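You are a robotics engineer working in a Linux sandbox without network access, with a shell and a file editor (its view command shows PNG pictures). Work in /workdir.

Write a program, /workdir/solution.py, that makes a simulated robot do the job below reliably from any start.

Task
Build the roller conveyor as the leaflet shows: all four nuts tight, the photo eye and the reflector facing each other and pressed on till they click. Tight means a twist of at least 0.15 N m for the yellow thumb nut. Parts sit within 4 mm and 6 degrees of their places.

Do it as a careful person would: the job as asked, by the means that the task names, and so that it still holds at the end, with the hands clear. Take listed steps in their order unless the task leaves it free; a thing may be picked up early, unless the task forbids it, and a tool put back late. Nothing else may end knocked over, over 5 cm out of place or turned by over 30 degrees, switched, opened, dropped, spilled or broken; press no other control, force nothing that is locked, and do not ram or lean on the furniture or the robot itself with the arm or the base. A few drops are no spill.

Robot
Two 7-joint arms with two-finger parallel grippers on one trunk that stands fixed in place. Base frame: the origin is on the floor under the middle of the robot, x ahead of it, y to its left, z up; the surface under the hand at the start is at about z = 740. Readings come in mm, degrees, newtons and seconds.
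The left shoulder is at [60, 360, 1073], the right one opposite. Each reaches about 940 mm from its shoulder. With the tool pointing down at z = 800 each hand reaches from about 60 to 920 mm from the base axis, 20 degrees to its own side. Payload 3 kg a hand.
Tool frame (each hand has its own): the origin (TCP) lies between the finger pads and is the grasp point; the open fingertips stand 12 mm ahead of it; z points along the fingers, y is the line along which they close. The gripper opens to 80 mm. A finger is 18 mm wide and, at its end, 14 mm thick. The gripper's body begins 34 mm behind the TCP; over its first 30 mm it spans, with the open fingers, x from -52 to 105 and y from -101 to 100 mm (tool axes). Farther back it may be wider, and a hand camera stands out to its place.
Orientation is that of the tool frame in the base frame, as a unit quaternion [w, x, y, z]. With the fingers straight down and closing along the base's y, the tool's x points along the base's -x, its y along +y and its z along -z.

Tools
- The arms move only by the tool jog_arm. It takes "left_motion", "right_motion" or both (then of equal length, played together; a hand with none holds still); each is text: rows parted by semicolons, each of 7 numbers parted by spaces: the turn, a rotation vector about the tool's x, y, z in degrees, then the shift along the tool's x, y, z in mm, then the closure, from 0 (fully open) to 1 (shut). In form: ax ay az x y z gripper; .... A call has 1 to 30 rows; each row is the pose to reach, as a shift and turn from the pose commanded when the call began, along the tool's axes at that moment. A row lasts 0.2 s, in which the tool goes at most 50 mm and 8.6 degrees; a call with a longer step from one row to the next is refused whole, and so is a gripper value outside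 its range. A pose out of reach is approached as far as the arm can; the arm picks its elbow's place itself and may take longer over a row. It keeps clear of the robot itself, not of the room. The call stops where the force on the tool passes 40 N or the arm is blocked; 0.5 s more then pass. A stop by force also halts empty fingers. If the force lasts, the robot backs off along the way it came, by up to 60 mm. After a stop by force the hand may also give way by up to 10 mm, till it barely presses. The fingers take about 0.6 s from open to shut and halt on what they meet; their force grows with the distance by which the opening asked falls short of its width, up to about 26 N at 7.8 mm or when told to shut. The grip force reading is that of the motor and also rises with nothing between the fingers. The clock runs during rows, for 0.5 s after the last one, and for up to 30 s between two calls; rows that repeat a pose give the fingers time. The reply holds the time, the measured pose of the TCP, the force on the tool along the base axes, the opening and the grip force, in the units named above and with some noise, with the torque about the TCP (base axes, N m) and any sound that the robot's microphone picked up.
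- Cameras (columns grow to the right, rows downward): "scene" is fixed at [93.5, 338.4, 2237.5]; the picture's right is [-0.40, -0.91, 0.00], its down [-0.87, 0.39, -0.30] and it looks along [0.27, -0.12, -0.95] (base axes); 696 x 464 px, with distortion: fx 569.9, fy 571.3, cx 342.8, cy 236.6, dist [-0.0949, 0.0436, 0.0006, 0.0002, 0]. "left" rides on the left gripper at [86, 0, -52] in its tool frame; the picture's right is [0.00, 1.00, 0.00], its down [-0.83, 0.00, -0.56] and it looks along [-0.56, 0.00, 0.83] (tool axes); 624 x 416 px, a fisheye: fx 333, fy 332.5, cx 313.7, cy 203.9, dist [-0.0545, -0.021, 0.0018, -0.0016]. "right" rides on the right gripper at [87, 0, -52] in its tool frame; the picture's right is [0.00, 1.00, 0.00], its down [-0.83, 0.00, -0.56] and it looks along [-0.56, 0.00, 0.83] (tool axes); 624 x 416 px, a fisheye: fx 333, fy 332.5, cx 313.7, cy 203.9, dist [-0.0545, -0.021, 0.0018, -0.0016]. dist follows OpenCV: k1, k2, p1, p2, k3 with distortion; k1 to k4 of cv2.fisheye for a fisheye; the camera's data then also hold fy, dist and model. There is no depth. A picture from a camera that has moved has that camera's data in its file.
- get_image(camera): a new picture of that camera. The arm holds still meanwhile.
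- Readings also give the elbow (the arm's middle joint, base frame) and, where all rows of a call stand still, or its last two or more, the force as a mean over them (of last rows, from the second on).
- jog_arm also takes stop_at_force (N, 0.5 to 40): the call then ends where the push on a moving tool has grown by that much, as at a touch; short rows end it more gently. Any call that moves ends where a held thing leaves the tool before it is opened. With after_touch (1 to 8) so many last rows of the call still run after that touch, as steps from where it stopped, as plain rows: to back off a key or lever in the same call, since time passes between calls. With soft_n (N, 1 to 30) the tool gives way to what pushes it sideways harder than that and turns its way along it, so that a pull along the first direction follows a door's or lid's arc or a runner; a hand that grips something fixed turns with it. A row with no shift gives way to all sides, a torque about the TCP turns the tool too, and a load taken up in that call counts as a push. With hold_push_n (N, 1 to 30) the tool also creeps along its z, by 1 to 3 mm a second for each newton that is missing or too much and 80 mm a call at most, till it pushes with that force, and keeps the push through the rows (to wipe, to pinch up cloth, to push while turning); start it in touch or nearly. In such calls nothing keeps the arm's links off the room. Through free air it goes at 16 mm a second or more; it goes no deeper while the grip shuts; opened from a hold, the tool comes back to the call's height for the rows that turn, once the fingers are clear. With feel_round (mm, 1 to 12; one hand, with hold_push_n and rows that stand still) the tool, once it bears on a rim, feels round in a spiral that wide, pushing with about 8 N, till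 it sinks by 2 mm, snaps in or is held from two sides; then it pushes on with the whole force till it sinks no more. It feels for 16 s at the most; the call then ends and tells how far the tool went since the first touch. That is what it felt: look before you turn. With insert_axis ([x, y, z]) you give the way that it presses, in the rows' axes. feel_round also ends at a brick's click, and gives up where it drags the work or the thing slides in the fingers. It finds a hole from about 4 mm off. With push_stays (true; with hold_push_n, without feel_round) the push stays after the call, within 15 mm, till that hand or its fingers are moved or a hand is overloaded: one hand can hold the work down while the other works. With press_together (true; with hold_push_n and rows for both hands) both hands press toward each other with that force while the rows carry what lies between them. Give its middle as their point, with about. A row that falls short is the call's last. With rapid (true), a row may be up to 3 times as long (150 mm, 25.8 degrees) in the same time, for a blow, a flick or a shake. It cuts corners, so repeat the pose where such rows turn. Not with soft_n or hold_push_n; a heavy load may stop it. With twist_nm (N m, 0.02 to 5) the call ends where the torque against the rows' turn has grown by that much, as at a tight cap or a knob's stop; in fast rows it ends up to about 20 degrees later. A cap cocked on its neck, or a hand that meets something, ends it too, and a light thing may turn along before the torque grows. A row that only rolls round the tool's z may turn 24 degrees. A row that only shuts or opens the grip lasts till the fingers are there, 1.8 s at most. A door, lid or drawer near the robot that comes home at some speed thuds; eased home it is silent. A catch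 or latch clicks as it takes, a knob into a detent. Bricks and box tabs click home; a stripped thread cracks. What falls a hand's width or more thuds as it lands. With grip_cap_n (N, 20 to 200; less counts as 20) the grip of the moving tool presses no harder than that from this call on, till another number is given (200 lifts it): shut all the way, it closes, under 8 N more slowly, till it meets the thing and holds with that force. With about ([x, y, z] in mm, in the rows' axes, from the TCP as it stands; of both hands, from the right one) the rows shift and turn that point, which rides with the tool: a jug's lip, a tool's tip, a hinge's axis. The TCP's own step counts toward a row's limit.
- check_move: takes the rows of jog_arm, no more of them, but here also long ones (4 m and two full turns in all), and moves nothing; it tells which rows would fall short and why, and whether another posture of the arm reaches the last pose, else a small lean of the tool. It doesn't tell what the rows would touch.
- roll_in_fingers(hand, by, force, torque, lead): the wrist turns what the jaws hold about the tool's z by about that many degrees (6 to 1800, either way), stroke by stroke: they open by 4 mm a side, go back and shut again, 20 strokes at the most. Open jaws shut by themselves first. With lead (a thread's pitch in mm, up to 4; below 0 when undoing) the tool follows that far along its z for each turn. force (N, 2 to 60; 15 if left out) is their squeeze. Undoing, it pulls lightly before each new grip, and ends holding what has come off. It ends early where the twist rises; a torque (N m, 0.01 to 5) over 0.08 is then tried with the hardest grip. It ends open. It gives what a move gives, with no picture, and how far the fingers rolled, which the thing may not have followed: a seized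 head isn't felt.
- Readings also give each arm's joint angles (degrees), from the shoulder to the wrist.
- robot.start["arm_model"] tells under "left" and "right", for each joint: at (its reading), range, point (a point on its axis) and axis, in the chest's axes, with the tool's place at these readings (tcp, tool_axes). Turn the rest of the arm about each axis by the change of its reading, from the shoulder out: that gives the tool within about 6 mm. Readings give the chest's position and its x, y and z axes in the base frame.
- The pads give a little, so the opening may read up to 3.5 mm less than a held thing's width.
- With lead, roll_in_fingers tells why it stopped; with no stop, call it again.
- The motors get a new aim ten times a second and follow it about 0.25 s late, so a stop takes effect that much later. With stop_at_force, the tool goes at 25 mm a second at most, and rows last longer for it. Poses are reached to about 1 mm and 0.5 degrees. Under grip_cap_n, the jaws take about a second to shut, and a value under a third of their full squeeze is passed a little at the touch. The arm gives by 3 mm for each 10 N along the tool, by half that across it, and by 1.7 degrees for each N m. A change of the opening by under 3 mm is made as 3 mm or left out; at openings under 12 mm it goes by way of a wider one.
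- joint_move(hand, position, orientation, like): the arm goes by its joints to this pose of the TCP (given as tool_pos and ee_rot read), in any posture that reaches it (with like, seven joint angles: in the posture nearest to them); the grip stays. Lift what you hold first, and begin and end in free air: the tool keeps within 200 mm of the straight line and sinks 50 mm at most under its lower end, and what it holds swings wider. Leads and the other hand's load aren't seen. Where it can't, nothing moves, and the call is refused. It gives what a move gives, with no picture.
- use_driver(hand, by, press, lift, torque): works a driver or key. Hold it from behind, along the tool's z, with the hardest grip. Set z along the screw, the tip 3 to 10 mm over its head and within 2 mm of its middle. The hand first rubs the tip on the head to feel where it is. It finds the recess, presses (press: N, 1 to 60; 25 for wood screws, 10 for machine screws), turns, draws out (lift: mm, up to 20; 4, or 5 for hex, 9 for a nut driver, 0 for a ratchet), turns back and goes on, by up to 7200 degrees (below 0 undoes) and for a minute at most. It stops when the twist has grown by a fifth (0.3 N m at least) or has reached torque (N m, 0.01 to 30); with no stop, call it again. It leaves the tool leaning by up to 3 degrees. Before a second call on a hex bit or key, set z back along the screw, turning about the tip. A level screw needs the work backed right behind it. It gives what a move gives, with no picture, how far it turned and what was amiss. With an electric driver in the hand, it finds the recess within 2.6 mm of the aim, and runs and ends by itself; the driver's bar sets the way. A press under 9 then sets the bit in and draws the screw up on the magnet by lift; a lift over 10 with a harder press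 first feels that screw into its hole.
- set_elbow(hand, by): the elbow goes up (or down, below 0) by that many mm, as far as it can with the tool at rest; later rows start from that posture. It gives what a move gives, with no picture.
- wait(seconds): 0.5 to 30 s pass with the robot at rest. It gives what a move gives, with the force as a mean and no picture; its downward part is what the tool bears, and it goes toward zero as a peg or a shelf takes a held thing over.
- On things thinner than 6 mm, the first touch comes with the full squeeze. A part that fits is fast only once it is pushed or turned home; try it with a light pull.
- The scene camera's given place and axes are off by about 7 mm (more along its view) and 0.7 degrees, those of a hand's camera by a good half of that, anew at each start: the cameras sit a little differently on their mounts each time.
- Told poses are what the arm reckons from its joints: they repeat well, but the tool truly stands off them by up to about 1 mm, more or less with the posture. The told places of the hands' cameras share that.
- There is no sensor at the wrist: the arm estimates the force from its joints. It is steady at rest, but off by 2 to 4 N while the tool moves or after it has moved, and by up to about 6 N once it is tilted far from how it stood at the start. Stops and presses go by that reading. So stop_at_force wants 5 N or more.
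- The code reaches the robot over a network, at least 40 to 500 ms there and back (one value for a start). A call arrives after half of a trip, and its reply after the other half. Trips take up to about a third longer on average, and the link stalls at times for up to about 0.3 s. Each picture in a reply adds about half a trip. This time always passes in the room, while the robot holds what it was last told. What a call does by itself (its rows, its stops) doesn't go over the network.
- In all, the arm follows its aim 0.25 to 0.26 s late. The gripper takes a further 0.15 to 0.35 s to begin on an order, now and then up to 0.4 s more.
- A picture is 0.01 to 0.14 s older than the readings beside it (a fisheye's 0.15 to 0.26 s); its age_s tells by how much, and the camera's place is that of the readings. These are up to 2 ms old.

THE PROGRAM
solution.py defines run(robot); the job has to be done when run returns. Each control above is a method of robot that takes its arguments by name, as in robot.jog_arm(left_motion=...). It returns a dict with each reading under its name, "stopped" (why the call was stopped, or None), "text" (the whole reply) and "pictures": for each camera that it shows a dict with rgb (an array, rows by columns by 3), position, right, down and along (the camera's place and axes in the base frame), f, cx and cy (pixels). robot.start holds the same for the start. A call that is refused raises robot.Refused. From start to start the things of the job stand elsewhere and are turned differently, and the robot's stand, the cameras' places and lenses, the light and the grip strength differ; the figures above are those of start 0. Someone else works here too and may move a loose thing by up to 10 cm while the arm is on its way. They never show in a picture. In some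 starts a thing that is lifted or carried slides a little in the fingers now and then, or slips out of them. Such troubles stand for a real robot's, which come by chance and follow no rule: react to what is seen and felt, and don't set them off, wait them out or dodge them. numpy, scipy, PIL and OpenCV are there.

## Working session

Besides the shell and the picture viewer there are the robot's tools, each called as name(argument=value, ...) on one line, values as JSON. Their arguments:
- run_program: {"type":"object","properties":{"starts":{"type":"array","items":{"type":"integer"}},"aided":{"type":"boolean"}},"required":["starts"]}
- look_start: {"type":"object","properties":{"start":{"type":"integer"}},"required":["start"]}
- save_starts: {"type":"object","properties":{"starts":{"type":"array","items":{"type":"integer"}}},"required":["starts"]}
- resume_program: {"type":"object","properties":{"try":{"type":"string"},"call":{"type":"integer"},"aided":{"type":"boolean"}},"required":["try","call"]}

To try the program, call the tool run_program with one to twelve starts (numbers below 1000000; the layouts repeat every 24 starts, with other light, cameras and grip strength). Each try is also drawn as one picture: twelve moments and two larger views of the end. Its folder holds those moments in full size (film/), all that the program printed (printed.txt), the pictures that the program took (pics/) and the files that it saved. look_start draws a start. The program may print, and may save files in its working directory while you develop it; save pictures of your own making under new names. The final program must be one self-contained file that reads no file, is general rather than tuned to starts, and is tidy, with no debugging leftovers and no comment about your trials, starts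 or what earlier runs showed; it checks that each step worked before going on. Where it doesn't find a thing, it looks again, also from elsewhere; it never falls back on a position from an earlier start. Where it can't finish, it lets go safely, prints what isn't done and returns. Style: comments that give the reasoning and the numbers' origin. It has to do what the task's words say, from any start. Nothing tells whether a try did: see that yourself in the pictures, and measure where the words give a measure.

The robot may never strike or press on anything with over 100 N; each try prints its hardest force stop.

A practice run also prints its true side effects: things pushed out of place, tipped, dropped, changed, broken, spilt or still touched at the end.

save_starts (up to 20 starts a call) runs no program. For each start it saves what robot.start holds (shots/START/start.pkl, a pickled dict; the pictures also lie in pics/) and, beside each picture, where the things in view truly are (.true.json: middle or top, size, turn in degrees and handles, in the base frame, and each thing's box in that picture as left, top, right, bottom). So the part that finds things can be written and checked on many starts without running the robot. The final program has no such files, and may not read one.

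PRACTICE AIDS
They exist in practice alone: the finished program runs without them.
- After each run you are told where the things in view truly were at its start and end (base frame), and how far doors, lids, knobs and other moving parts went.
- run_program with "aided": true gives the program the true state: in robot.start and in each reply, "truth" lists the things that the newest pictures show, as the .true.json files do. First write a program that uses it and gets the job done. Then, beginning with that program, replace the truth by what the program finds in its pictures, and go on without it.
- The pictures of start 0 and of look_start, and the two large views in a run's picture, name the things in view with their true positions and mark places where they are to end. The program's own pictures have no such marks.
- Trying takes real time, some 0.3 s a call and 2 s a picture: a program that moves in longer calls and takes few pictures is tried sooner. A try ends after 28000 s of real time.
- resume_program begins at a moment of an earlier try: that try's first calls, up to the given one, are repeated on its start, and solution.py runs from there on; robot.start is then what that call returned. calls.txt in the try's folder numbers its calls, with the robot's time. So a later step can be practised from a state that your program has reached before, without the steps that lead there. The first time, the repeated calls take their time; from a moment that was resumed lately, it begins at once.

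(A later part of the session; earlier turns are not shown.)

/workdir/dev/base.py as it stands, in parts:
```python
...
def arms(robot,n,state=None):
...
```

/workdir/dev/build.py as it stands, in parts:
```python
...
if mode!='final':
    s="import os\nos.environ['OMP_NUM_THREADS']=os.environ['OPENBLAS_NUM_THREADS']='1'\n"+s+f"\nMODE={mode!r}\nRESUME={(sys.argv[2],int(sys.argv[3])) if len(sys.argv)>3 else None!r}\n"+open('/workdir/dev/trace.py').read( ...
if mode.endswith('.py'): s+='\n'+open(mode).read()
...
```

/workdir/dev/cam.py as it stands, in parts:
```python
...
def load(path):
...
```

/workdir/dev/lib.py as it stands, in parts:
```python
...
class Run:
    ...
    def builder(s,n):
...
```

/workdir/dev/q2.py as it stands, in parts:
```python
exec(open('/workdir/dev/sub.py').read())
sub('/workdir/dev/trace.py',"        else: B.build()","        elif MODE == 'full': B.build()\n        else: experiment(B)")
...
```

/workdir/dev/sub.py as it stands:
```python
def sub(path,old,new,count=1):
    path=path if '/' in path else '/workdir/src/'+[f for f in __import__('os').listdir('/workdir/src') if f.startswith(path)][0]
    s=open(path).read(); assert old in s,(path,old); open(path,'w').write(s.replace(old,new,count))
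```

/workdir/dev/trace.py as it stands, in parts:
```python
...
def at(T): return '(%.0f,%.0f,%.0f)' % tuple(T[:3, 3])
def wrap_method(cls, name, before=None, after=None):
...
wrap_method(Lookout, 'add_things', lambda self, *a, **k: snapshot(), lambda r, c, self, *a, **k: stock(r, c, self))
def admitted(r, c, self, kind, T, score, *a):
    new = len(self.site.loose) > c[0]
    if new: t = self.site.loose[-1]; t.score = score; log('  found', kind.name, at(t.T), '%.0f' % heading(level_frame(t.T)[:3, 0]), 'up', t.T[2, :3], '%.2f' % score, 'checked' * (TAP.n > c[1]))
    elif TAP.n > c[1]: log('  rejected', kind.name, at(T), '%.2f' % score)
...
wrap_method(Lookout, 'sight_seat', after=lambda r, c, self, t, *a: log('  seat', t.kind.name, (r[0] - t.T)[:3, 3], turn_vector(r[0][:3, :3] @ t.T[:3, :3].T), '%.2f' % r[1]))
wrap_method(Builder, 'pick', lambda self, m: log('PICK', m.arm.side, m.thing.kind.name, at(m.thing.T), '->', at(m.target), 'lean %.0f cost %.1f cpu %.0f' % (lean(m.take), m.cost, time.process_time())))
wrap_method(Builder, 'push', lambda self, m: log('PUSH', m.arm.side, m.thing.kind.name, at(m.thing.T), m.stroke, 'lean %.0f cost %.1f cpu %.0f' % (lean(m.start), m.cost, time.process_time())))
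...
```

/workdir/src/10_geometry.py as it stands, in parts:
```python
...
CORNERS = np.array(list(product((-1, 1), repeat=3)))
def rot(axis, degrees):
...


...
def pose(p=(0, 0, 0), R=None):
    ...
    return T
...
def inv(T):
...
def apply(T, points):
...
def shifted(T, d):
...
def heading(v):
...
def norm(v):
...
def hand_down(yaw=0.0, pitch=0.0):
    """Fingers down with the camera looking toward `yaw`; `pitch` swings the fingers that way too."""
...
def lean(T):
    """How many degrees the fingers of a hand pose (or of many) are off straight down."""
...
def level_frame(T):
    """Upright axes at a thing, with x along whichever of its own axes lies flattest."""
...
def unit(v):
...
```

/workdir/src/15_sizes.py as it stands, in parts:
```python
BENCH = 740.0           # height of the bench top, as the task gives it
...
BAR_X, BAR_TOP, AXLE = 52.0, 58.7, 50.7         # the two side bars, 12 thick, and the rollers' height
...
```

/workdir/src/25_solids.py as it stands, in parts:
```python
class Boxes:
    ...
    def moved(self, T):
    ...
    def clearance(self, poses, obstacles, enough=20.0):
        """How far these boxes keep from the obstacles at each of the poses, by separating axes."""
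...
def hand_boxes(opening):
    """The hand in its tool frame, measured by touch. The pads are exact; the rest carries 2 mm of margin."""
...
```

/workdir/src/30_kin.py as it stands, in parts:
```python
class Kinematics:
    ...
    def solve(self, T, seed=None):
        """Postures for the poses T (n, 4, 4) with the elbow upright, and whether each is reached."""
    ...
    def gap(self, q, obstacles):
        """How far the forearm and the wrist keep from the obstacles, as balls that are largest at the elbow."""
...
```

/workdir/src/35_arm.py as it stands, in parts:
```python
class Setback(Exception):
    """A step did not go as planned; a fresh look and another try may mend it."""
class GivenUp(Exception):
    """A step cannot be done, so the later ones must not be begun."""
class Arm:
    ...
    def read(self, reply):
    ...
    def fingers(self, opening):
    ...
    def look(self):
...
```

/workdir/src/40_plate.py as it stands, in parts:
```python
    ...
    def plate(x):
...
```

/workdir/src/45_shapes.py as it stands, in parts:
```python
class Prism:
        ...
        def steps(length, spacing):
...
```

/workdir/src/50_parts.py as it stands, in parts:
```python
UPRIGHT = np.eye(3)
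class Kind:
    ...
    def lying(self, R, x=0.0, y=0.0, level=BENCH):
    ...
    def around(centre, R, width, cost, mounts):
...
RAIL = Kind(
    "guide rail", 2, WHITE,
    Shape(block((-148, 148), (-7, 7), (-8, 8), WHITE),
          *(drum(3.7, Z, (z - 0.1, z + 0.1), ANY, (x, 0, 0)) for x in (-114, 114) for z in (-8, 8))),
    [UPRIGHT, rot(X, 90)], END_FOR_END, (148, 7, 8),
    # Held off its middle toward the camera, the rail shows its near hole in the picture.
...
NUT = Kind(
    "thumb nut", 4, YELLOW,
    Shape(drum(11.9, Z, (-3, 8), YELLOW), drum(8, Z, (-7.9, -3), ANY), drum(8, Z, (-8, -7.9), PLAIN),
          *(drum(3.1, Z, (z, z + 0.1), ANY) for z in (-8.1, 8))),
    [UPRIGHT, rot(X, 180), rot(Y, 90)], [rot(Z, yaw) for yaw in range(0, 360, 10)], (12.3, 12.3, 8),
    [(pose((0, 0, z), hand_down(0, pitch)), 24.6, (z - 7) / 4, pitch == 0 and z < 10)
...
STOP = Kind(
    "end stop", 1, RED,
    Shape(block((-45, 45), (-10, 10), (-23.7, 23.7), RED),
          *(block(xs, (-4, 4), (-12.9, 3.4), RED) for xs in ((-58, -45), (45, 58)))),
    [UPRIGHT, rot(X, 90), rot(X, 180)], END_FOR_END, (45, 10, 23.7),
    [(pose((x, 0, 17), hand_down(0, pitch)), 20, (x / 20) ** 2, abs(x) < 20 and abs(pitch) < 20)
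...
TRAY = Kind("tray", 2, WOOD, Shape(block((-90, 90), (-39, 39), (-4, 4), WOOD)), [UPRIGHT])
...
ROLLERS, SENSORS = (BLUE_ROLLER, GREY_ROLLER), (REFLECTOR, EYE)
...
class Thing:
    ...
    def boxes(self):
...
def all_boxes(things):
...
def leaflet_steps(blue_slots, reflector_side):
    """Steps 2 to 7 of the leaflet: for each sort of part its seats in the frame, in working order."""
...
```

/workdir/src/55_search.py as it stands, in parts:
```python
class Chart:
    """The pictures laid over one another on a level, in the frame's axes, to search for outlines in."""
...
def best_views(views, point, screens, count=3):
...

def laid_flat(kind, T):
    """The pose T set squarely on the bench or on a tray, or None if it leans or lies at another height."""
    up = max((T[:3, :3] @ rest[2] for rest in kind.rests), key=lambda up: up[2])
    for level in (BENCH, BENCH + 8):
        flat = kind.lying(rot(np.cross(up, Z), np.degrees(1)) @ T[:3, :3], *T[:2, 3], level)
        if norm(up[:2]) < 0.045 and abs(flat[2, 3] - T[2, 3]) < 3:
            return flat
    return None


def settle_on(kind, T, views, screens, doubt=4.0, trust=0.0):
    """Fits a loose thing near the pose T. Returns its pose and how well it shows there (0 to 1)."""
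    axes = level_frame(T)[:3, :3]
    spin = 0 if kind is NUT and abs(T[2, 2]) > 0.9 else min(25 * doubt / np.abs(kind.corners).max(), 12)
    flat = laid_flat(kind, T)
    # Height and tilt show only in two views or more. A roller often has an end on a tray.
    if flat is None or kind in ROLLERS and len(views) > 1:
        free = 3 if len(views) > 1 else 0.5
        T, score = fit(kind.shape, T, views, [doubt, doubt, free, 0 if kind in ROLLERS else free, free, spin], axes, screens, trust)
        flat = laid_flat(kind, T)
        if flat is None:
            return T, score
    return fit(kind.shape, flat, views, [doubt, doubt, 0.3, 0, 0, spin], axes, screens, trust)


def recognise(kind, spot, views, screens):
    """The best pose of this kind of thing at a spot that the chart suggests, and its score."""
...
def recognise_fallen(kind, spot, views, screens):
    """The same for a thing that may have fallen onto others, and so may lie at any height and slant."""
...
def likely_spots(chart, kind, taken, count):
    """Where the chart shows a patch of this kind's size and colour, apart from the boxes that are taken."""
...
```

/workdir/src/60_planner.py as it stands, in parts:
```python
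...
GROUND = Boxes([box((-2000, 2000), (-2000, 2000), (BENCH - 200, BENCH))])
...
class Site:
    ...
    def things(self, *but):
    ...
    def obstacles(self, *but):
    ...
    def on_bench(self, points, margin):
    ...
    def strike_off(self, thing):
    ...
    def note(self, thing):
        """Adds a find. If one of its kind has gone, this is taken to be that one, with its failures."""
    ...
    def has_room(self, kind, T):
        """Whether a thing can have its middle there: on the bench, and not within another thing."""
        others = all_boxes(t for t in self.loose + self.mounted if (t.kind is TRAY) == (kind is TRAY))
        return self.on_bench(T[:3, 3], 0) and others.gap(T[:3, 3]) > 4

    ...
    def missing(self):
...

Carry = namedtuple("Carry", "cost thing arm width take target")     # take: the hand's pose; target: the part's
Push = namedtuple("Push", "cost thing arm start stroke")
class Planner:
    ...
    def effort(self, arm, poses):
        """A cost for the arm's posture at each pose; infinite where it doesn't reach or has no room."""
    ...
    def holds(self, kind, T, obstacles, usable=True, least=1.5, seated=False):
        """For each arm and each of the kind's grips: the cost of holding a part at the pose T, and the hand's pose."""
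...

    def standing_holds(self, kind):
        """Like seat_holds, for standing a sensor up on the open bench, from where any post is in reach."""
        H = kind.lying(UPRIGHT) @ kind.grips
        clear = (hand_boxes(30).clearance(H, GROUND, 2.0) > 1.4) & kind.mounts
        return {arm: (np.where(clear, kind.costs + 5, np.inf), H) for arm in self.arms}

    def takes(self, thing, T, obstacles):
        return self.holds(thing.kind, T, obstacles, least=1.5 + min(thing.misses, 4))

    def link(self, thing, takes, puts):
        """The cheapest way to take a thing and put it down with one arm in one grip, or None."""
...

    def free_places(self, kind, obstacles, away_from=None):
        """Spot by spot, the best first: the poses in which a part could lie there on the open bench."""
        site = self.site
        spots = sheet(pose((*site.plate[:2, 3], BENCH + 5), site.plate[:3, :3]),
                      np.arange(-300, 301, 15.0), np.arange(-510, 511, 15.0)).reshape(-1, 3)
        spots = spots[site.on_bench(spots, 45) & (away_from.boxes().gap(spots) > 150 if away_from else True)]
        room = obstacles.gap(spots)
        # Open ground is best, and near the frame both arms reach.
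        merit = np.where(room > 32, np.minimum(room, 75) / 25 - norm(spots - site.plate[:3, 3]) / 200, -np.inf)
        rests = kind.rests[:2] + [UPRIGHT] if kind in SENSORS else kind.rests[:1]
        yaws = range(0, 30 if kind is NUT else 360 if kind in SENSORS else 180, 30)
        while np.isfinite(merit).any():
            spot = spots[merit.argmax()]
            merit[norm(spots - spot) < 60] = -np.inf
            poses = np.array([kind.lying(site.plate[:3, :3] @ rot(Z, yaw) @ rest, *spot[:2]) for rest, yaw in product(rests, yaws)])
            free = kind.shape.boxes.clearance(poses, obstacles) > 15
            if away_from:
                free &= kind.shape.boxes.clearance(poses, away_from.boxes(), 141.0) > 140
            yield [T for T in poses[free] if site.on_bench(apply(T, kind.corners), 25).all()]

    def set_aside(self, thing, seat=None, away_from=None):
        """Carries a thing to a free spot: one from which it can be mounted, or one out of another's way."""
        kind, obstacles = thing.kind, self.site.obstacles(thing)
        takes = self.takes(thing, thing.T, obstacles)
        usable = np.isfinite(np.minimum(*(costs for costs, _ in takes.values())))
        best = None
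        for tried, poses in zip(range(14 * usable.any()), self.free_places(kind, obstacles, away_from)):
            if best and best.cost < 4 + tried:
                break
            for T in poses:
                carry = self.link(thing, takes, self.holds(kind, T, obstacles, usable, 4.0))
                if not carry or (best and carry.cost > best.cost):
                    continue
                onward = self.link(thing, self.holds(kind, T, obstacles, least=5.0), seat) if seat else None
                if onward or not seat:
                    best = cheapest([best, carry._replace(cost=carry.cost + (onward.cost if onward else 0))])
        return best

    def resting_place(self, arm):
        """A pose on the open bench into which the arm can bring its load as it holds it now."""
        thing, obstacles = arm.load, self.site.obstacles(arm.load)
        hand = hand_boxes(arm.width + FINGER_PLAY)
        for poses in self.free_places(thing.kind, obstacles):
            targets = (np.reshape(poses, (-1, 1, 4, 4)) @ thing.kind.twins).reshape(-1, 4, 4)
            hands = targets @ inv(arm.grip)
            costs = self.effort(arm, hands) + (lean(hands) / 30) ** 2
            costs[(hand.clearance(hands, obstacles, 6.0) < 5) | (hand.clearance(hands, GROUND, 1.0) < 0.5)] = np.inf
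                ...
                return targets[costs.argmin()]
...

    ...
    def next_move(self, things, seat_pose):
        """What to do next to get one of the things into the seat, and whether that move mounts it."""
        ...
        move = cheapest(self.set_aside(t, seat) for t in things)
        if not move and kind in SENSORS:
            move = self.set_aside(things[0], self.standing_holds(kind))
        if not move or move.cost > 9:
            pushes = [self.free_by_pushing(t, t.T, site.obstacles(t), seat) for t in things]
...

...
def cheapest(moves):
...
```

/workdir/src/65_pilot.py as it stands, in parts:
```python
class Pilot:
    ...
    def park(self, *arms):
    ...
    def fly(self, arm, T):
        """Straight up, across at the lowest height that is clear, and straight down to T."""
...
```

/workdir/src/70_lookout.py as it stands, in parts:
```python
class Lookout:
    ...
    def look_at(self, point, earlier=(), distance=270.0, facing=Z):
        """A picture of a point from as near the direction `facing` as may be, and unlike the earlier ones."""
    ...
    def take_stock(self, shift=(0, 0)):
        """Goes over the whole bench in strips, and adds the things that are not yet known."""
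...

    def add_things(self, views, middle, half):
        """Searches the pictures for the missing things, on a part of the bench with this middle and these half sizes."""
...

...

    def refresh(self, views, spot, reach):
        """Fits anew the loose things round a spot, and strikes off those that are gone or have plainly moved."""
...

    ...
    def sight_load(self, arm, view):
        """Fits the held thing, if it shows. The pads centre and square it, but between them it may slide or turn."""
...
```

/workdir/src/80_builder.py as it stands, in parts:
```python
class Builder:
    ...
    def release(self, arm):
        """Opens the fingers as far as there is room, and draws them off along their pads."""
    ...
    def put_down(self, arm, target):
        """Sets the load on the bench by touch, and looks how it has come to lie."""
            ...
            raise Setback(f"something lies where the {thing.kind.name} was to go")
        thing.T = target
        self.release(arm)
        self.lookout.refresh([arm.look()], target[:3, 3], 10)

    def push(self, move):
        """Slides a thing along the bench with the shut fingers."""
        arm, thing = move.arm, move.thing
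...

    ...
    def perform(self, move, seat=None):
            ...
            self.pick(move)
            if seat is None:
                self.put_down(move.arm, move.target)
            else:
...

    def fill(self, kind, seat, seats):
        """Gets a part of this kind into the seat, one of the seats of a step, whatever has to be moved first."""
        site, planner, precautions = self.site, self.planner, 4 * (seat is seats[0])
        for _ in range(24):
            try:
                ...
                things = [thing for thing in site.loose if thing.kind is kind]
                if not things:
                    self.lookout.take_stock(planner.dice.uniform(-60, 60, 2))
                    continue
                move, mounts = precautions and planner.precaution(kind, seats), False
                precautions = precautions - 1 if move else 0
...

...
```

View /workdir/view/nuts.png

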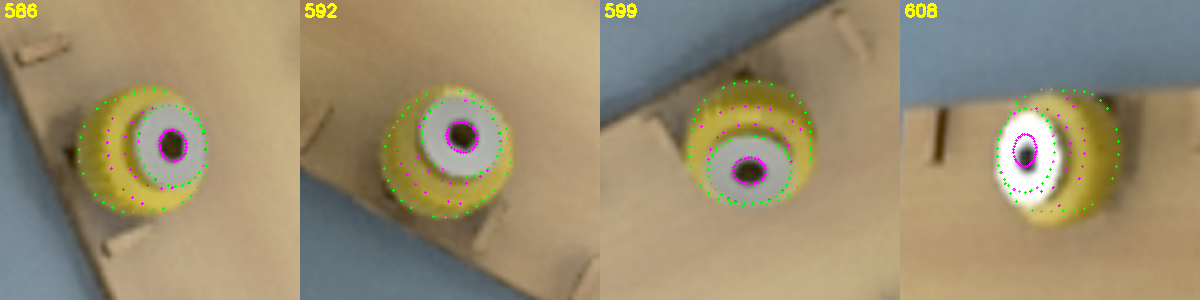

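```bash
cd /workdir && cat /tmp/pa.txt /tmp/pb.txt | tail -n +8 | sort -n | tr '\n' ';'; cat > dev/e.py <<'E'
exec(open('dev/sub.py').read())
s=open('src/70_lookout.py').read()
a=s.index('    def add_things('); b=s.index('    def refresh(')
s=s[:a]+'''    def add_things(self, views, middle, half, level=13):
        """Searches the pictures for the missing things, at a level over the bench and within half sizes of a middle."""
        site = self.site
        x, y, _ = apply(inv(site.plate), middle)
        screens = site.frame + site.tall + all_boxes(site.mounted)
        chart = Chart(views, site.plate, BENCH + level, (x - half[0], x + half[0]), (y - half[1], y + half[1]), screens)
        for kind in [kind for kind, count in site.missing().items() if count]:
            parts = all_boxes(t for t in site.loose if t.kind is not TRAY)
            taken = parts + all_boxes(t for t in site.mounted if t.kind is kind)
            for spot in likely_spots(chart, kind, taken, 2 * site.missing()[kind] + 4):
                if site.missing()[kind] and site.has_room(kind, shifted(spot, -5 * Z)):
                    self.admit(kind, spot, views, screens + parts if kind is TRAY else screens)

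    def admit(self, kind, spot, views, screens):
        """Notes the thing that shows at a spot. A faint find has to show well in two more pictures."""
        T, score = self.identify(kind, spot, views, screens)
        if 0.55 < score < 0.72 or score > 0.55 and self.site.lost and laid_flat(kind, T) is None:
            closer = []
            for _ in range(2):
                closer += self.look_at(T[:3, 3], best_views(views, T[:3, 3], screens, 1) + closer, 230)
            T, score = self.identify(kind, level_frame(T), closer, screens)
        if score > 0.7:
            self.site.note(Thing(kind, T))

    def identify(self, kind, spot, views, screens):
        """The pose that a thing of this kind has at a spot, among those in which it can lie, and its score."""
        site = self.site
        T, score = recognise(kind, spot, views, screens)
        if not site.has_room(kind, T) or kind.shape.boxes.clearance(T[None], site.frame)[0] < -6:
            score = 0.0
        if score < 0.8 and any(thing.kind is kind for thing in site.lost):
            fallen, merit = recognise_fallen(kind, spot, views, screens)
            # It has to rest on something. With its freedom this fit also finds more where there is nothing.
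            if abs(kind.shape.boxes.clearance(fallen[None], site.things() + GROUND)[0] + 1) < 6 and merit - 0.06 > score:
                return fallen, merit - 0.06
        return T, score

    def search(self):
        """Looks for the things that have gone: from above their last places, from round about, and on the frame."""
        site = self.site
        for thing in [thing for thing in site.lost if not thing.sought]:
            thing.sought, views = True, []
            for reach, angle in ((0, 0), (0, 0), (130, 0), (130, 90), (130, 180), (130, 270)):
                point = np.r_[thing.T[:2, 3], BENCH + 10] + rot(Z, angle) @ X * reach
                if thing in site.lost and site.on_bench(point, -40):
                    views += self.look_at(point, views if not reach else ())
                    if len(views) > 1:
                        self.add_things(views, thing.T[:3, 3], (300, 300))
            if thing in site.lost and site.frame.gap(thing.T[:3, 3]) < 250:
                views = [view for y in (120, 40, -40, -120) for view in self.look_at(apply(site.plate, (0, y, BAR_TOP)))]
                for level in (85, 55, 25) if views else ():     # on the rollers, among them, and under them
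                    self.add_things(views, site.plate[:3, 3], (130, 210), level)

'''+s[b:]
open('src/70_lookout.py','w').write(s)
sub('60','''        return self.on_bench(T[:3, 3], 0) and others.gap(T[:3, 3]) > 4''','''        return self.on_bench(T[:3, 3], 0) and (others + self.tall).gap(T[:3, 3]) > 4''')
sub('60','''    def free_places(self, kind, obstacles, away_from=None):''','''    def free_places(self, kind, obstacles, away_from=None, rests=None):''')
sub('60','''        rests = kind.rests[:2] + [UPRIGHT] if kind in SENSORS else kind.rests[:1]
        yaws = range(0, 30 if kind is NUT else 360 if kind in SENSORS else 180, 30)
''','''        yaws = range(0, 360 if kind in SENSORS or rests else 30 if kind is NUT else 180, 30)
        rests = rests or (kind.rests[:2] + [UPRIGHT] if kind in SENSORS else kind.rests[:1])
''')
sub('60','''    def set_aside(self, thing, seat=None, away_from=None):''','''    def set_aside(self, thing, seat=None, away_from=None, rests=None):''')
sub('60','''self.free_places(kind, obstacles, away_from)):''','''self.free_places(kind, obstacles, away_from, rests)):''')
sub('60','''    def resting_place(self, arm):''','''    def turn_over(self, thing):
        """A move for a thing that lies so that no single change of grip would do."""
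        kind, up = thing.kind, thing.T[2, 2]
        if kind in SENSORS:
            return self.set_aside(thing, self.standing_holds(kind))
        if kind is NUT and up < -0.3:
            return self.set_aside(thing, rests=[rot(Y, 90)])
        if kind in (RAIL, STOP) and abs(up) < 0.5:
            # No grip allows a quarter turn about its length, so it goes from hand to hand.
            takes = self.takes(thing, thing.T, self.site.obstacles(thing))
            carry = self.link(thing, takes, takes)
            return carry and carry._replace(target=None)
        return None

    def meeting(self, giver, taker):
        """The poses of both hands for passing a load that lay on its side: they lean 45 degrees, each to its side."""
        kind, options = giver.load.kind, []
        upright = lean(kind.grips) < 1
        width = kind.widths[upright][0]
        grips = giver.grip @ (kind.twins[:, None] @ kind.grips[upright]).reshape(-1, 4, 4)
        grips = grips[hand_boxes(width + 14).clearance(grips, hand_boxes(giver.width + 12), 4.0) > 3]
        for yaw, roll, grip in product((0, 180, -20, 20, 160, 200), (-45, 45), grips):
            held = pose((self.site.plate[0, 3] - 130, 0, 960), hand_down(yaw) @ rot(X, roll))
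            hands = held, held @ grip
            if all(lean(T) < 55 and T[1, 2] * arm.kin.shoulder[1] < 0 for arm, T in zip((giver, taker), hands)):
                cost = sum(self.effort(arm, T[None])[0] for arm, T in zip((giver, taker), hands))
                options.append((cost + norm(grip[:3, 3]) / 50, *hands, width))
        best = min(options, key=lambda option: option[0], default=[np.inf])
        if not np.isfinite(best[0]):
            raise Setback(f"the {kind.name} cannot be passed to the other hand")
        return best[1:]

    def resting_place(self, arm):''')
sub('60','''        if not move and kind in SENSORS:
            move = self.set_aside(things[0], self.standing_holds(kind))
''','''        move = move or cheapest(self.turn_over(t) for t in things)
''')
sub('60','''Carry = namedtuple("Carry", "cost thing arm width take target")     # take: the hand's pose; target: the part's''',
'''# take is the hand's pose; target is the part's, or None if the part goes to the other hand.
Carry = namedtuple("Carry", "cost thing arm width take target")''')
sub('80','''    def push(self, move):''','''    def hand_over(self, giver):
        """Passes the load to the other hand, which then sets it upright on the bench."""
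        taker, = (arm for arm in self.arms if arm is not giver)
        held, hand, width = self.planner.meeting(giver, taker)
        self.carry(giver, held)
        self.lookout.sight_load(giver, giver.look())
        back = pose((0, 0, -170))       # from this far the hands have room to turn
        self.pilot.fly(taker, hand @ back)
        taker.fingers(width + 14)
        try:
            taker.move(hand @ pose((0, 0, -30)))
            taker.move(hand, stop_at_force=10)
            taker.fingers(0)
            if abs(taker.width - width) > 3:
                taker.fingers(width + 14)
                raise Setback(f"the other hand has not got the {giver.load.kind.name}")
            taker.load, taker.grip, giver.load = giver.load, inv(taker.T) @ giver.T @ giver.grip, None
            giver.fingers(giver.width + 12)
        finally:
            empty = giver if taker.load else taker
            empty.move(empty.aim @ back)
        self.pilot.park(giver)
        self.put_down(taker, self.planner.resting_place(taker))

    def push(self, move):''')
sub('80','''            if seat is None:
                self.put_down''','''            if move.target is None:
                self.hand_over(move.arm)
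            elif seat is None:
                self.put_down''')
sub('80','''        site, planner, precautions = self.site, self.planner, 4 * (seat is seats[0])
''','''        site, planner, precautions, searches = self.site, self.planner, 4 * (seat is seats[0]), 3
''')
sub('80','''                if not things:
                    self.lookout.take_stock(planner.dice.uniform(-60, 60, 2))
                    continue
''','''                if not things and not searches:
                    raise GivenUp(f"no {kind.name} is to be seen")
                if not things:
                    searches -= 1
                    self.lookout.take_stock(planner.dice.uniform(-60, 60, 2))
                    continue
''')
sub('dev/trace.py','''def admitted(r, c, self, kind, T, score, *a):
''','''wrap_method(Lookout, 'identify', after=lambda r, c, self, *a: setattr(self, 'last', r))
def admitted(r, c, self, kind, *a):
    T, score = self.last
''')
sub('dev/trace.py',"'->', at(m.target), 'lean","'->', 'other hand' if m.target is None else at(m.target), 'lean")
E
python dev/e.py; cat > dev/q.py <<'E'
exec(open('/workdir/dev/lib.py').read())
R=Run(71); B=R.builder(760); print(B.site.tall.gap(np.array([755,76,747.])))
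R=Run(56); B=R.builder(600); site=B.site; P=B.planner
nut=Thing(NUT,pose((618.95,409.76,760.5),rot(unit(np.cross(-Z,[.22,-.19,-.96])),16.8)@rot(X,180))); print(nut.T[:3,2])
site.loose=[t for t in site.loose if t.kind is not NUT]+[nut]
seat=site.steps[3][1][0] if site.steps else leaflet_steps([5,7],1)[3][1][1]
def show(m): print(m and (type(m).__name__,round(m.cost,1),m.arm.side,lean(m[4] if isinstance(m,Carry) else m.start),m.target if not isinstance(m,Carry) or m.target is None else (m.target[:3,3],m.target[:3,2])))
for T in (nut.T,NUT.lying(rot(X,180),450,200),NUT.lying(rot(Y,90),450,200),NUT.lying(rot(Z,120)@rot(Y,90),450,200),NUT.lying(rot(Y,52),450,200)):
    nut.T=T
    for i in range(4):
        t0=time.time(); m,mounts=P.next_move([nut],seat); show(m); print('   ',mounts,'%.0fs'%(time.time()-t0))
        if mounts or not m: break
        nut.T=m.target
for kind in (STOP,RAIL):
  for R_ in (rot(X,90),rot(Z,90)@rot(X,-90)):
    site.loose=[Thing(kind,kind.lying(R_,450,330))]; t=site.loose[0]
    m,mounts=P.next_move([t],leaflet_steps([5,7],1)[4 if kind is STOP else 2][1][0]); show(m)
    for giver,taker in (B.arms,B.arms[::-1]):
        giver.load,giver.grip,giver.width=t,inv(m.take)@t.T,m.width
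        held,hand,w=P.meeting(giver,taker); print(held[:3].T.ravel(),hand[:3].T.ravel(),w,P.effort(giver,held[None]),P.effort(taker,hand[None]),P.effort(taker,(hand@pose((0,0,-170)))[None]))
        giver.load=None
E
OMP_NUM_THREADS=1 python dev/q.py
```

```text
1 43s 4 [] ;3 38s 6 [] ;5 25s 4 [] ;7 27s 5 [] ;9 27s 4 [] ;11 21s 2 [] ;13 25s 3 [] ;14 26s 2 [] ;15 22s 4 [] ;16 42s 4 [] ;17 17s 2 [] ;18 16s 1 [] ;19 57s 7 [] ;20 13s 2 [] ;21 25s 5 [] ;22 23s 5 [] ;23 23s 4 [] ;0.8854580241934928
[ 0.22 -0.19 -0.96]Traceback (most recent call last):
  File "/workdir/dev/q.py", line 11, in <module>
    t0=time.time(); m,mounts=P.next_move([nut],seat); show(m); print('   ',mounts,'%.0fs'%(time.time()-t0))
                                                      ~~~~^^^
  File "/workdir/dev/q.py", line 7, in show
    def show(m): print(m and (type(m).__name__,round(m.cost,1),m.arm.side,lean(m[4] if isinstance(m,Carry) else m.start),m.target if not isinstance(m,Carry) or m.target is None else (m.target[:3,3],m.target[:3,2])))
                                                                                                                         ^^^^^^^^
AttributeError: 'Push' object has no attribute 'target'
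```

```bash
cd /workdir && python - <<'E'
s=open('dev/q.py').read()
s=s.replace("m.target if not isinstance(m,Carry) or m.target is None","m.stroke if isinstance(m,Push) else None if m.target is None").replace("if mounts or not m: break","if mounts or not m or isinstance(m,Push): print(P.takes(nut,nut.T,site.obstacles(nut))[B.arms[0]][0][-4:],P.turn_over(nut)); break")
open('dev/q.py','w').write(s)
E
OMP_NUM_THREADS=1 python dev/q.py
```

```text
0.8854580241934928
[ 0.22 -0.19 -0.96]
('Push', np.float64(7.8), 'left', np.float64(0.0), array([26.99,  0.58,  0.  ]))
    False 6s
[ inf  inf 4.56 9.19] Carry(cost=np.float64(10.351698147367484), thing=<__main__.Thing object at 0x7f139eb18b40>, arm=<__main__.Arm object at 0x7f139eaca0d0>, width=np.float64(24.6), take=array([[  0.26,  -0.96,   0.05, 617.72],
       [ -0.81,  -0.19,   0.55, 406.64],
       [ -0.52,  -0.18,  -0.84, 770.24],
       [  0.  ,   0.  ,   0.  ,   1.  ]]), target=array([[ -0.98,   0.17,   0.  , 384.44],
       [  0.  ,  -0.  ,   1.  ,  -4.85],
       [  0.17,   0.98,   0.  , 751.9 ],
       [  0.  ,   0.  ,   0.  ,   1.  ]]))
None
    False 5s
[inf inf inf inf] None
None
    False 3s
[inf inf inf inf] None
('Push', np.float64(10.8), 'right', np.float64(14.106044260566337), array([-99.49,  26.66,   0.  ]))
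    False 3s
[inf inf inf inf] None
('Push', np.float64(6.9), 'right', np.float64(14.106044260566337), array([ 0., 83.,  0.]))
    False 6s
[inf inf inf inf] None
('Carry', np.float64(1.6), 'left', np.float64(0.0), None)Traceback (most recent call last):
  File "/workdir/dev/q.py", line 20, in <module>
    held,hand,w=P.meeting(giver,taker); print(held[:3].T.ravel(),hand[:3].T.ravel(),w,P.effort(giver,held[None]),P.effort(taker,hand[None]),P.effort(taker,(hand@pose((0,0,-170)))[None]))
                ~~~~~~~~~^^^^^^^^^^^^^
  File "/workdir/src/60_planner.py", line 207, in meeting
    raise Setback(f"the {kind.name} cannot be passed to the other hand")
Setback: the end stop cannot be passed to the other hand
```

```bash
cd /workdir && cat > dev/q2.py <<'E'
exec(open('/workdir/dev/lib.py').read())
h=hand_boxes(31); C=np.vstack([apply(B,hh*CORNERS) for B,hh in h.items])
for p in (-60,-52,-45,-30,30,38,45,52,60):
    z=(C@hand_down(0,p).T)[:,2]; print(p,z.min().round(1),C[z.argmin()])
for k in (-4,-3,-2,-1):
    for name,R_ in (('flip',rot(X,180)),('rim',rot(Y,90)),('up',UPRIGHT)):
        T=NUT.lying(R_,450,200); H=T@NUT.twins@NUT.grips[k]; ok=lean(H)<62
        if ok.any(): print(k,name,h.clearance(H[ok],GROUND,8.).max().round(1),h.clearance(H[ok],NUT.shape.boxes.moved(T),8.).round(1)[:6],lean(H[ok]).min())
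E
OMP_NUM_THREADS=1 python dev/q2.py
```

```text
-60 -25.5 [-54.  -19.  -42.5]
-52 -16.4 [-54.  -19.  -42.5]
-45 -14.8 [ -9.  -29.5  12. ]
-30 -14.9 [ -9.  -29.5  12. ]
30 -14.9 [  9.  -29.5  12. ]
38 -23.5 [ 96.91 -17.   -45.87]
45 -36.1 [ 96.91 -17.   -45.87]
52 -48.1 [ 96.91 -17.   -45.87]
60 -63.0 [113.13 -17.   -69.91]
-4 rim 2.0 [3.7 2.4 1.5 1.  1.  1. ] 44.999999999999986
-4 up -18.7 [3.7 2.4 1.5 1.  1.  1. ] 45.0
-3 rim -19.2 [1.  1.  1.5 2.4 3.7 2.4] 44.999999999999986
-3 up 2.5 [3.7 2.4 1.5 1.  1.  1. ] 45.0
-2 flip 2.1 [3.7 2.4 1.5 1.  1.  1. ] 44.999999999999986
-2 rim -19.2 [3.7 2.4 1.5 1.  1.  1. ] 45.0
-1 flip -19.1 [3.7 2.4 1.5 1.  1.  1. ] 44.999999999999986
-1 rim 2.0 [1.  1.  1.5 2.4 3.7 2.4] 45.0
```

```bash
cd /workdir && cat > dev/q2.py <<'E'
exec(open('/workdir/dev/lib.py').read())
for kind in (STOP,RAIL):
  for k in (-2,-1):
    upright = lean(kind.grips) < 1; width = kind.widths[upright][0]
    grips = inv(kind.grips[k]) @ (kind.twins[:, None] @ kind.grips[upright]).reshape(-1, 4, 4)
    print(kind.name,k,grips[:,0,3],hand_boxes(width + 14).clearance(grips, hand_boxes(kind.widths[k] + 12), 14.0))
R=Run(56); B=R.builder(600); site=B.site; P=B.planner
for arm,roll in zip(B.arms,(1,-1)):
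  for yaw in (0,180):
    for r in (45,-45):
        T=pose((486,0,960),hand_down(yaw)@rot(X,r)); q,ok=arm.kin.solve(T[None]); print(arm.side,yaw,r,T[:3,2],P.effort(arm,T[None]),q.round(),ok,arm.kin.gap(q,site.around(arm,360)))
E
OMP_NUM_THREADS=1 python dev/q2.py
```

```text
end stop -2 [33. 49. 17. 65.  1. 33. 17. 49.  1. 65.] [-20.   -4.  -30.5   1.5 -41.  -20.  -30.5  -4.  -41.    1.5]
end stop -1 [33. 17. 49.  1. 65. 33. 49. 17. 65.  1.] [-20.  -30.5  -4.  -41.    1.5 -20.   -4.  -30.5   1.5 -41. ]
guide rail -2 [ 78.  94. 110.  40.   2. -14. -30.  40.] [  9.    12.87  12.87 -13.   -40.   -38.   -23.   -13.  ]
guide rail -1 [  2. -14. -30.  40.  78.  94. 110.  40.] [-40.   -38.   -23.   -13.     9.    12.87  12.87 -13.  ]
left 0 45 [ 0.   -0.71 -0.71] [1.62] [[ 34.   6.   0. 134.  76.  37. -28.]] [ True] [311.71]
left 0 -45 [ 0.    0.71 -0.71] [0.32] [[ 51.  30.  -1.  95. -27.  93.  58.]] [ True] [42.97]
left 180 45 [ 0.    0.71 -0.71] [0.27] [[  51.   30.   -1.   95.  -27.   93. -122.]] [ True] [42.97]
left 180 -45 [-0.   -0.71 -0.71] [8.84] [[ -22.   11.   59.  135.   68.   29. -205.]] [ True] [315.03]
right 0 45 [ 0.   -0.71 -0.71] [0.32] [[ 51.  30.  -1.  95. -27.  93.  58.]] [ True] [92.97]
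right 0 -45 [ 0.    0.71 -0.71] [1.62] [[ 35.   6.   0. 134.  76.  37. -28.]] [ True] [102.89]
right 180 45 [ 0.    0.71 -0.71] [8.76] [[ -22.   11.   59.  135.   68.   29. -205.]] [ True] [63.08]
right 180 -45 [-0.   -0.71 -0.71] [0.27] [[  51.   30.   -1.   95.  -27.   93. -122.]] [ True] [92.97]
```

```bash
cd /workdir && cat > dev/e.py <<'E'
exec(open('dev/sub.py').read())
s=open('src/60_planner.py').read()
a=s.index('    def turn_over('); b=s.index('    def resting_place(')
s=s[:a]+'''    def turn_over(self, thing):
        """A move for a thing that lies so that no single change of grip would do."""
        kind, up = thing.kind, thing.T[2, 2]
        if kind in SENSORS:
            return self.set_aside(thing, self.standing_holds(kind))
        if kind is NUT and up < 0.5:
            # Low over the bench the hand turns through 75 degrees; the nut drops through the last 15 by itself.
            return self.set_aside(thing, rests=[rot(Y, 105 if up < -0.5 else 15)])
        if kind in (RAIL, STOP) and abs(up) < 0.5:
            # No grip allows a quarter turn about its length, so it goes from hand to hand.
            takes = self.takes(thing, thing.T, self.site.obstacles(thing))
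            passes = {arm: (np.array([self.meeting(arm, kind, k)[0] if np.isfinite(cost) else cost for k, cost in enumerate(costs)]), H)
                      for arm, (costs, H) in takes.items()}
            carry = self.link(thing, takes, passes)
            return carry and carry._replace(target=None)
        return None

    def meeting(self, giver, kind, k):
        """For passing on a part held in its grip k: the cost, and the poses of both hands, each leaning to its side."""
        arms, options = sorted(self.arms, key=lambda arm: arm is not giver), [(np.inf, None, None)]
        seconds = inv(kind.grips[k]) @ (kind.twins[:, None] @ kind.grips[lean(kind.grips) < 1]).reshape(-1, 4, 4)
        seconds = seconds[hand_boxes(kind.widths[0] + 14).clearance(seconds, hand_boxes(kind.widths[k] + 12)) > 1]
        for yaw, roll, second in product((0, -20, 20), (-45, 45), seconds):
            first = pose((self.site.plate[0, 3] - 130, 0, 960), hand_down(yaw) @ rot(X, roll))
            hands = first, first @ second
            if all(lean(T) < 50 and T[1, 2] * arm.kin.shoulder[1] < 0 for arm, T in zip(arms, hands)):
                options.append((sum(self.effort(arm, T[None])[0] for arm, T in zip(arms, hands)) + norm(second[:3, 3]) / 50, *hands))
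        return min(options, key=lambda option: option[0])

'''+s[b:]
open('src/60_planner.py','w').write(s)
sub('60','''        move = move or cheapest(self.turn_over(t) for t in things)
        if not move or move.cost > 9:
''','''        turn = not move and not direct and cheapest(self.turn_over(t) for t in things)
        if turn:
            return turn, False
        if not move or move.cost > 9:
''')
sub('80','''    def hand_over(self, giver):
        """Passes the load to the other hand, which then sets it upright on the bench."""
        taker, = (arm for arm in self.arms if arm is not giver)
        held, hand, width = self.planner.meeting(giver, taker)
        self.carry(giver, held)
        self.lookout.sight_load(giver, giver.look())
''','''    def hand_over(self, giver):
        """Passes the load to the other hand, which then sets it upright on the bench."""
        kind, (taker,) = giver.load.kind, [arm for arm in self.arms if arm is not giver]
        _, held, hand = self.planner.meeting(giver, kind, k)
        self.carry(giver, held)
        self.lookout.sight_load(giver, giver.look())
''')
E
python dev/e.py; grep -n "def hand_over" -A26 src/80_builder.py
```

```text
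86:    def hand_over(self, giver):
87-        """Passes the load to the other hand, which then sets it upright on the bench."""
88-        kind, (taker,) = giver.load.kind, [arm for arm in self.arms if arm is not giver]
89-        _, held, hand = self.planner.meeting(giver, kind, k)
90-        self.carry(giver, held)
91-        self.lookout.sight_load(giver, giver.look())
92-        back = pose((0, 0, -170))       # from this far the hands have room to turn
93-        self.pilot.fly(taker, hand @ back)
94-        taker.fingers(width + 14)
95-        try:
96-            taker.move(hand @ pose((0, 0, -30)))
97-            taker.move(hand, stop_at_force=10)
98-            taker.fingers(0)
99-            if abs(taker.width - width) > 3:
100-                taker.fingers(width + 14)
101-                raise Setback(f"the other hand has not got the {giver.load.kind.name}")
102-            taker.load, taker.grip, giver.load = giver.load, inv(taker.T) @ giver.T @ giver.grip, None
103-            giver.fingers(giver.width + 12)
104-        finally:
105-            empty = giver if taker.load else taker
106-            empty.move(empty.aim @ back)
107-        self.pilot.park(giver)
108-        self.put_down(taker, self.planner.resting_place(taker))
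109-
110-    def push(self, move):
111-        """Slides a thing along the bench with the shut fingers."""
112-        arm, thing = move.arm, move.thing
```

```bash
cd /workdir && cat > dev/e.py <<'E'
exec(open('dev/sub.py').read())
s=open('src/60_planner.py').read()
a=s.index('            takes = self.takes(thing, thing.T, self.site.obstacles(thing))\n            passes'); b=s.index('    def resting_place(')
s=s[:a]+'''            return cheapest(Handover(costs[k] + cost, thing, arm, kind.widths[k], H[k], hands)
                            for arm, (costs, H) in self.takes(thing, thing.T, self.site.obstacles(thing)).items()
                            for k in np.flatnonzero(np.isfinite(costs)) for cost, hands in self.meetings(arm, kind, k))
        return None

    def meetings(self, giver, kind, k):
        """Ways to pass on a part held in its grip k: a cost, and the poses of both hands, each leaning to its side."""
        arms = sorted(self.arms, key=lambda arm: arm is not giver)
        seconds = inv(kind.grips[k]) @ (kind.twins[:, None] @ kind.grips[lean(kind.grips) < 1]).reshape(-1, 4, 4)
        seconds = seconds[hand_boxes(kind.widths[0] + 14).clearance(seconds, hand_boxes(kind.widths[k] + 12)) > 1]
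        for yaw, roll, second in product((0, -20, 20), (-45, 45), seconds):
            first = pose((self.site.plate[0, 3] - 130, 0, 960), hand_down(yaw) @ rot(X, roll))
            hands = first, first @ second
            if all(lean(T) < 50 and T[1, 2] * arm.kin.shoulder[1] < 0 for arm, T in zip(arms, hands)):
                yield sum(self.effort(arm, T[None])[0] for arm, T in zip(arms, hands)) + norm(second[:3, 3]) / 50, hands

'''+s[b:]
open('src/60_planner.py','w').write(s)
sub('60','''# take is the hand's pose; target is the part's, or None if the part goes to the other hand.
Carry = namedtuple("Carry", "cost thing arm width take target")''','''Carry = namedtuple("Carry", "cost thing arm width take target")     # take: the hand's pose; target: the part's
Handover = namedtuple("Handover", "cost thing arm width take hands")''')
s=open('src/80_builder.py').read()
a=s.index('    def hand_over('); b=s.index('        back = pose((0, 0, -170))')
s=s[:a]+'''    def hand_over(self, giver, held, hand):
        """Holds the load out at one pose for the other hand to take at the other, and to set upright on the bench."""
        taker, = (arm for arm in self.arms if arm is not giver)
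        width = giver.load.kind.widths[0]
        self.carry(giver, held)
'''+s[b:]
open('src/80_builder.py','w').write(s)
sub('80','''            if move.target is None:
                self.hand_over(move.arm)''','''            if isinstance(move, Handover):
                self.hand_over(move.arm, *move.hands)''')
sub('80','''        self.release(arm)
        self.lookout.refresh([arm.look()], target[:3, 3], 10)
''','''        self.release(arm)
        if laid_flat(thing.kind, target) is None:       # let go at a slant, it has to be found anew
            self.site.strike_off(thing)
        self.lookout.refresh([arm.look()], target[:3, 3], 10)
''')
sub('dev/trace.py',"'other hand' if m.target is None else","'other hand' if isinstance(m, Handover) else")
s=open('dev/q.py').read()
s=s.replace("m.target is None","isinstance(m,Handover)").replace("if isinstance(m,Carry) else m.start","if not isinstance(m,Push) else m.start").replace("nut.T=m.target","nut.T=NUT.lying(level_frame(m.target)[:3,:3]@rot(Z,heading(m.target[:3,2])-heading(level_frame(m.target)[:3,0]))@rot(Y,90*round(np.degrees(np.arccos(m.target[2,2]))/90)),*m.target[:2,3])").replace("print(P.takes(nut,nut.T,site.obstacles(nut))[B.arms[0]][0][-4:],P.turn_over(nut)); ","")
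s=s[:s.index('    for giver,taker')]+"    print(m.hands[0][:3].T.ravel(),m.hands[1][:3].T.ravel())\n"
open('dev/q.py','w').write(s)
E
python dev/e.py; OMP_NUM_THREADS=1 python dev/q.py
```

```text
0.8854580241934928
[ 0.22 -0.19 -0.96]
('Carry', np.float64(6.5), 'left', np.float64(33.348593000059125), (array([384.44,  -4.85, 753.57]), array([ 0.  ,  0.97, -0.26])))
    False 1s
None
    False 4s
('Carry', np.float64(5.7), 'right', np.float64(45.00000000000001), (array([384.48, 115.15, 753.57]), array([ 0.48,  0.84, -0.26])))
    False 1s
None
    False 4s
None
    False 3s
('Push', np.float64(10.8), 'right', np.float64(14.106044260566337), array([-99.49,  26.66,   0.  ]))
    False 3s
('Push', np.float64(6.9), 'right', np.float64(14.106044260566337), array([ 0., 83.,  0.]))
    False 5s
('Handover', np.float64(6.7), 'left', np.float64(0.0), None)
[ -1.     0.     0.     0.     0.71  -0.71   0.    -0.71  -0.71 434.46   0.   960.  ] [ -1.     0.     0.     0.     0.71   0.71   0.     0.71  -0.71 369.46 -16.26 967.78]
('Handover', np.float64(6.6), 'left', np.float64(0.0), None)
[ -1.     0.     0.     0.     0.71  -0.71   0.    -0.71  -0.71 434.46   0.   960.  ] [ -1.     0.     0.     0.     0.71   0.71   0.     0.71  -0.71 369.46 -16.26 967.78]
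('Handover', np.float64(7.1), 'left', np.float64(0.0), None)
[ -1.     0.     0.     0.     0.71  -0.71   0.    -0.71  -0.71 434.46   0.   960.  ] [ -1.     0.     0.     0.     0.71   0.71   0.     0.71  -0.71 356.46 -12.02 960.71]
('Handover', np.float64(7.0), 'left', np.float64(0.0), None)
[ -1.     0.     0.     0.     0.71  -0.71   0.    -0.71  -0.71 434.46   0.   960.  ] [ -1.     0.     0.     0.     0.71   0.71   0.     0.71  -0.71 356.46 -12.02 960.71]
```

```bash
cd /workdir && cat > dev/e.py <<'E'
exec(open('dev/sub.py').read())
s=open('src/60_planner.py').read()
a=s.index('    def standing_holds('); b=s.index('    def takes(')
s=s[:a]+'''    def bench_holds(self, kind, R, usable=True):
        """Like seat_holds, for setting a part down in the turn R somewhere on the open bench."""
        H = kind.lying(R) @ kind.twins[:, None] @ kind.grips
        clear = np.any([hand_boxes(30).clearance(poses, GROUND, 2.0) > 1.4 for poses in H], 0) & usable
        return {arm: (np.where(clear, kind.costs + 5, np.inf), H[0]) for arm in self.arms}

'''+s[b:]
open('src/60_planner.py','w').write(s)
sub('60','''    def turn_over(self, thing):''','''    def turn_over(self, thing, seat):''')
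sub('60','''cheapest(self.turn_over(t) for t''','''cheapest(self.turn_over(t, seat) for t''')
sub('60','''        if kind in SENSORS:
            return self.set_aside(thing, self.standing_holds(kind))
        if kind is NUT and up < 0.5:
            # Low over the bench the hand turns through 75 degrees; the nut drops through the last 15 by itself.
            return self.set_aside(thing, rests=[rot(Y, 105 if up < -0.5 else 15)])
''','''        if kind in SENSORS:     # once it stands, any post is in reach
            return self.set_aside(thing, self.bench_holds(kind, UPRIGHT, kind.mounts))
        # Low over the bench the hand can turn through 75 degrees; a nut drops through the last 15 by itself.
        if kind is NUT and up < -0.5:
            return self.set_aside(thing, self.bench_holds(kind, rot(Y, 15)), rests=[rot(Y, 105)])
        if kind is NUT and up < 0.9:
            return self.set_aside(thing, seat, rests=[rot(Y, 15)])
''')
sub('60','''self.holds(kind, T, obstacles, least=5.0), seat)''','''self.holds(kind, settled(kind, T), obstacles, least=5.0), seat)''')
sub('80','''        thing.T = target
        self.release(arm)
        if laid_flat(thing.kind, target) is None:       # let go at a slant, it has to be found anew
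            self.site.strike_off(thing)
''','''        thing.T = settled(thing.kind, target)
        self.release(arm)
''')
sub('55','''def laid_flat(kind, T):
    """The pose T set squarely on the bench or on a tray, or None if it leans or lies at another height."""''','''def laid_flat(kind, T, slope=0.045):
    """The pose T set squarely on the bench or on a tray, or None if it leans or lies at another height."""''')
sub('55','''norm(up[:2]) < 0.045 and''','''norm(up[:2]) < slope and''')
sub('55','''def settle_on(''','''def settled(kind, T):
    """How a thing comes to lie that is let go at the pose T."""
    flat = laid_flat(kind, T, 0.3)
    return T if flat is None else flat


def settle_on(''')
s=open('dev/q.py').read()
s=s.replace('450,200','450,330'); s=s[:s.index('for kind in (STOP')]
import re
s=re.sub(r'nut.T=NUT.lying\(level.*','nut.T=settled(NUT,m.target)',s)
open('dev/q.py','w').write(s)
E
python dev/e.py; OMP_NUM_THREADS=1 python dev/q.py
```

```text
0.8854580241934928
[ 0.22 -0.19 -0.96]
('Carry', np.float64(14.6), 'left', np.float64(33.348593000059125), (array([414.54, 295.14, 753.57]), array([-0.48, -0.84, -0.26])))
    False 4s
None
    False 4s
('Carry', np.float64(12.6), 'left', np.float64(45.0), (array([414.54, 295.14, 753.57]), array([-0.48, -0.84, -0.26])))
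    False 4s
None
    False 4s
('Carry', np.float64(4.8), 'left', np.float64(44.999999999999986), (array([384.44,  -4.85, 749.7 ]), array([0.  , 0.26, 0.97])))
    False 1s
('Carry', np.float64(0.1), 'left', np.float64(0.17076105802330585), (array([616.43, -41.93, 834.  ]), array([0., 0., 1.])))
    True 0s
('Carry', np.float64(7.6), 'left', np.float64(44.999999999999986), (array([384.42, -64.85, 749.7 ]), array([0.  , 0.26, 0.97])))
    False 2s
('Carry', np.float64(0.0), 'left', np.float64(0.17076105801903715), (array([616.43, -41.93, 834.  ]), array([-0.,  0.,  1.])))
    True 0s
('Carry', np.float64(2.3), 'left', np.float64(44.0), (array([384.46,  55.15, 747.9 ]), array([0., 0., 1.])))
    False 0s
('Carry', np.float64(0.0), 'right', np.float64(0.0), (array([616.43, -41.93, 834.  ]), array([0., 0., 1.])))
    True 0s
```

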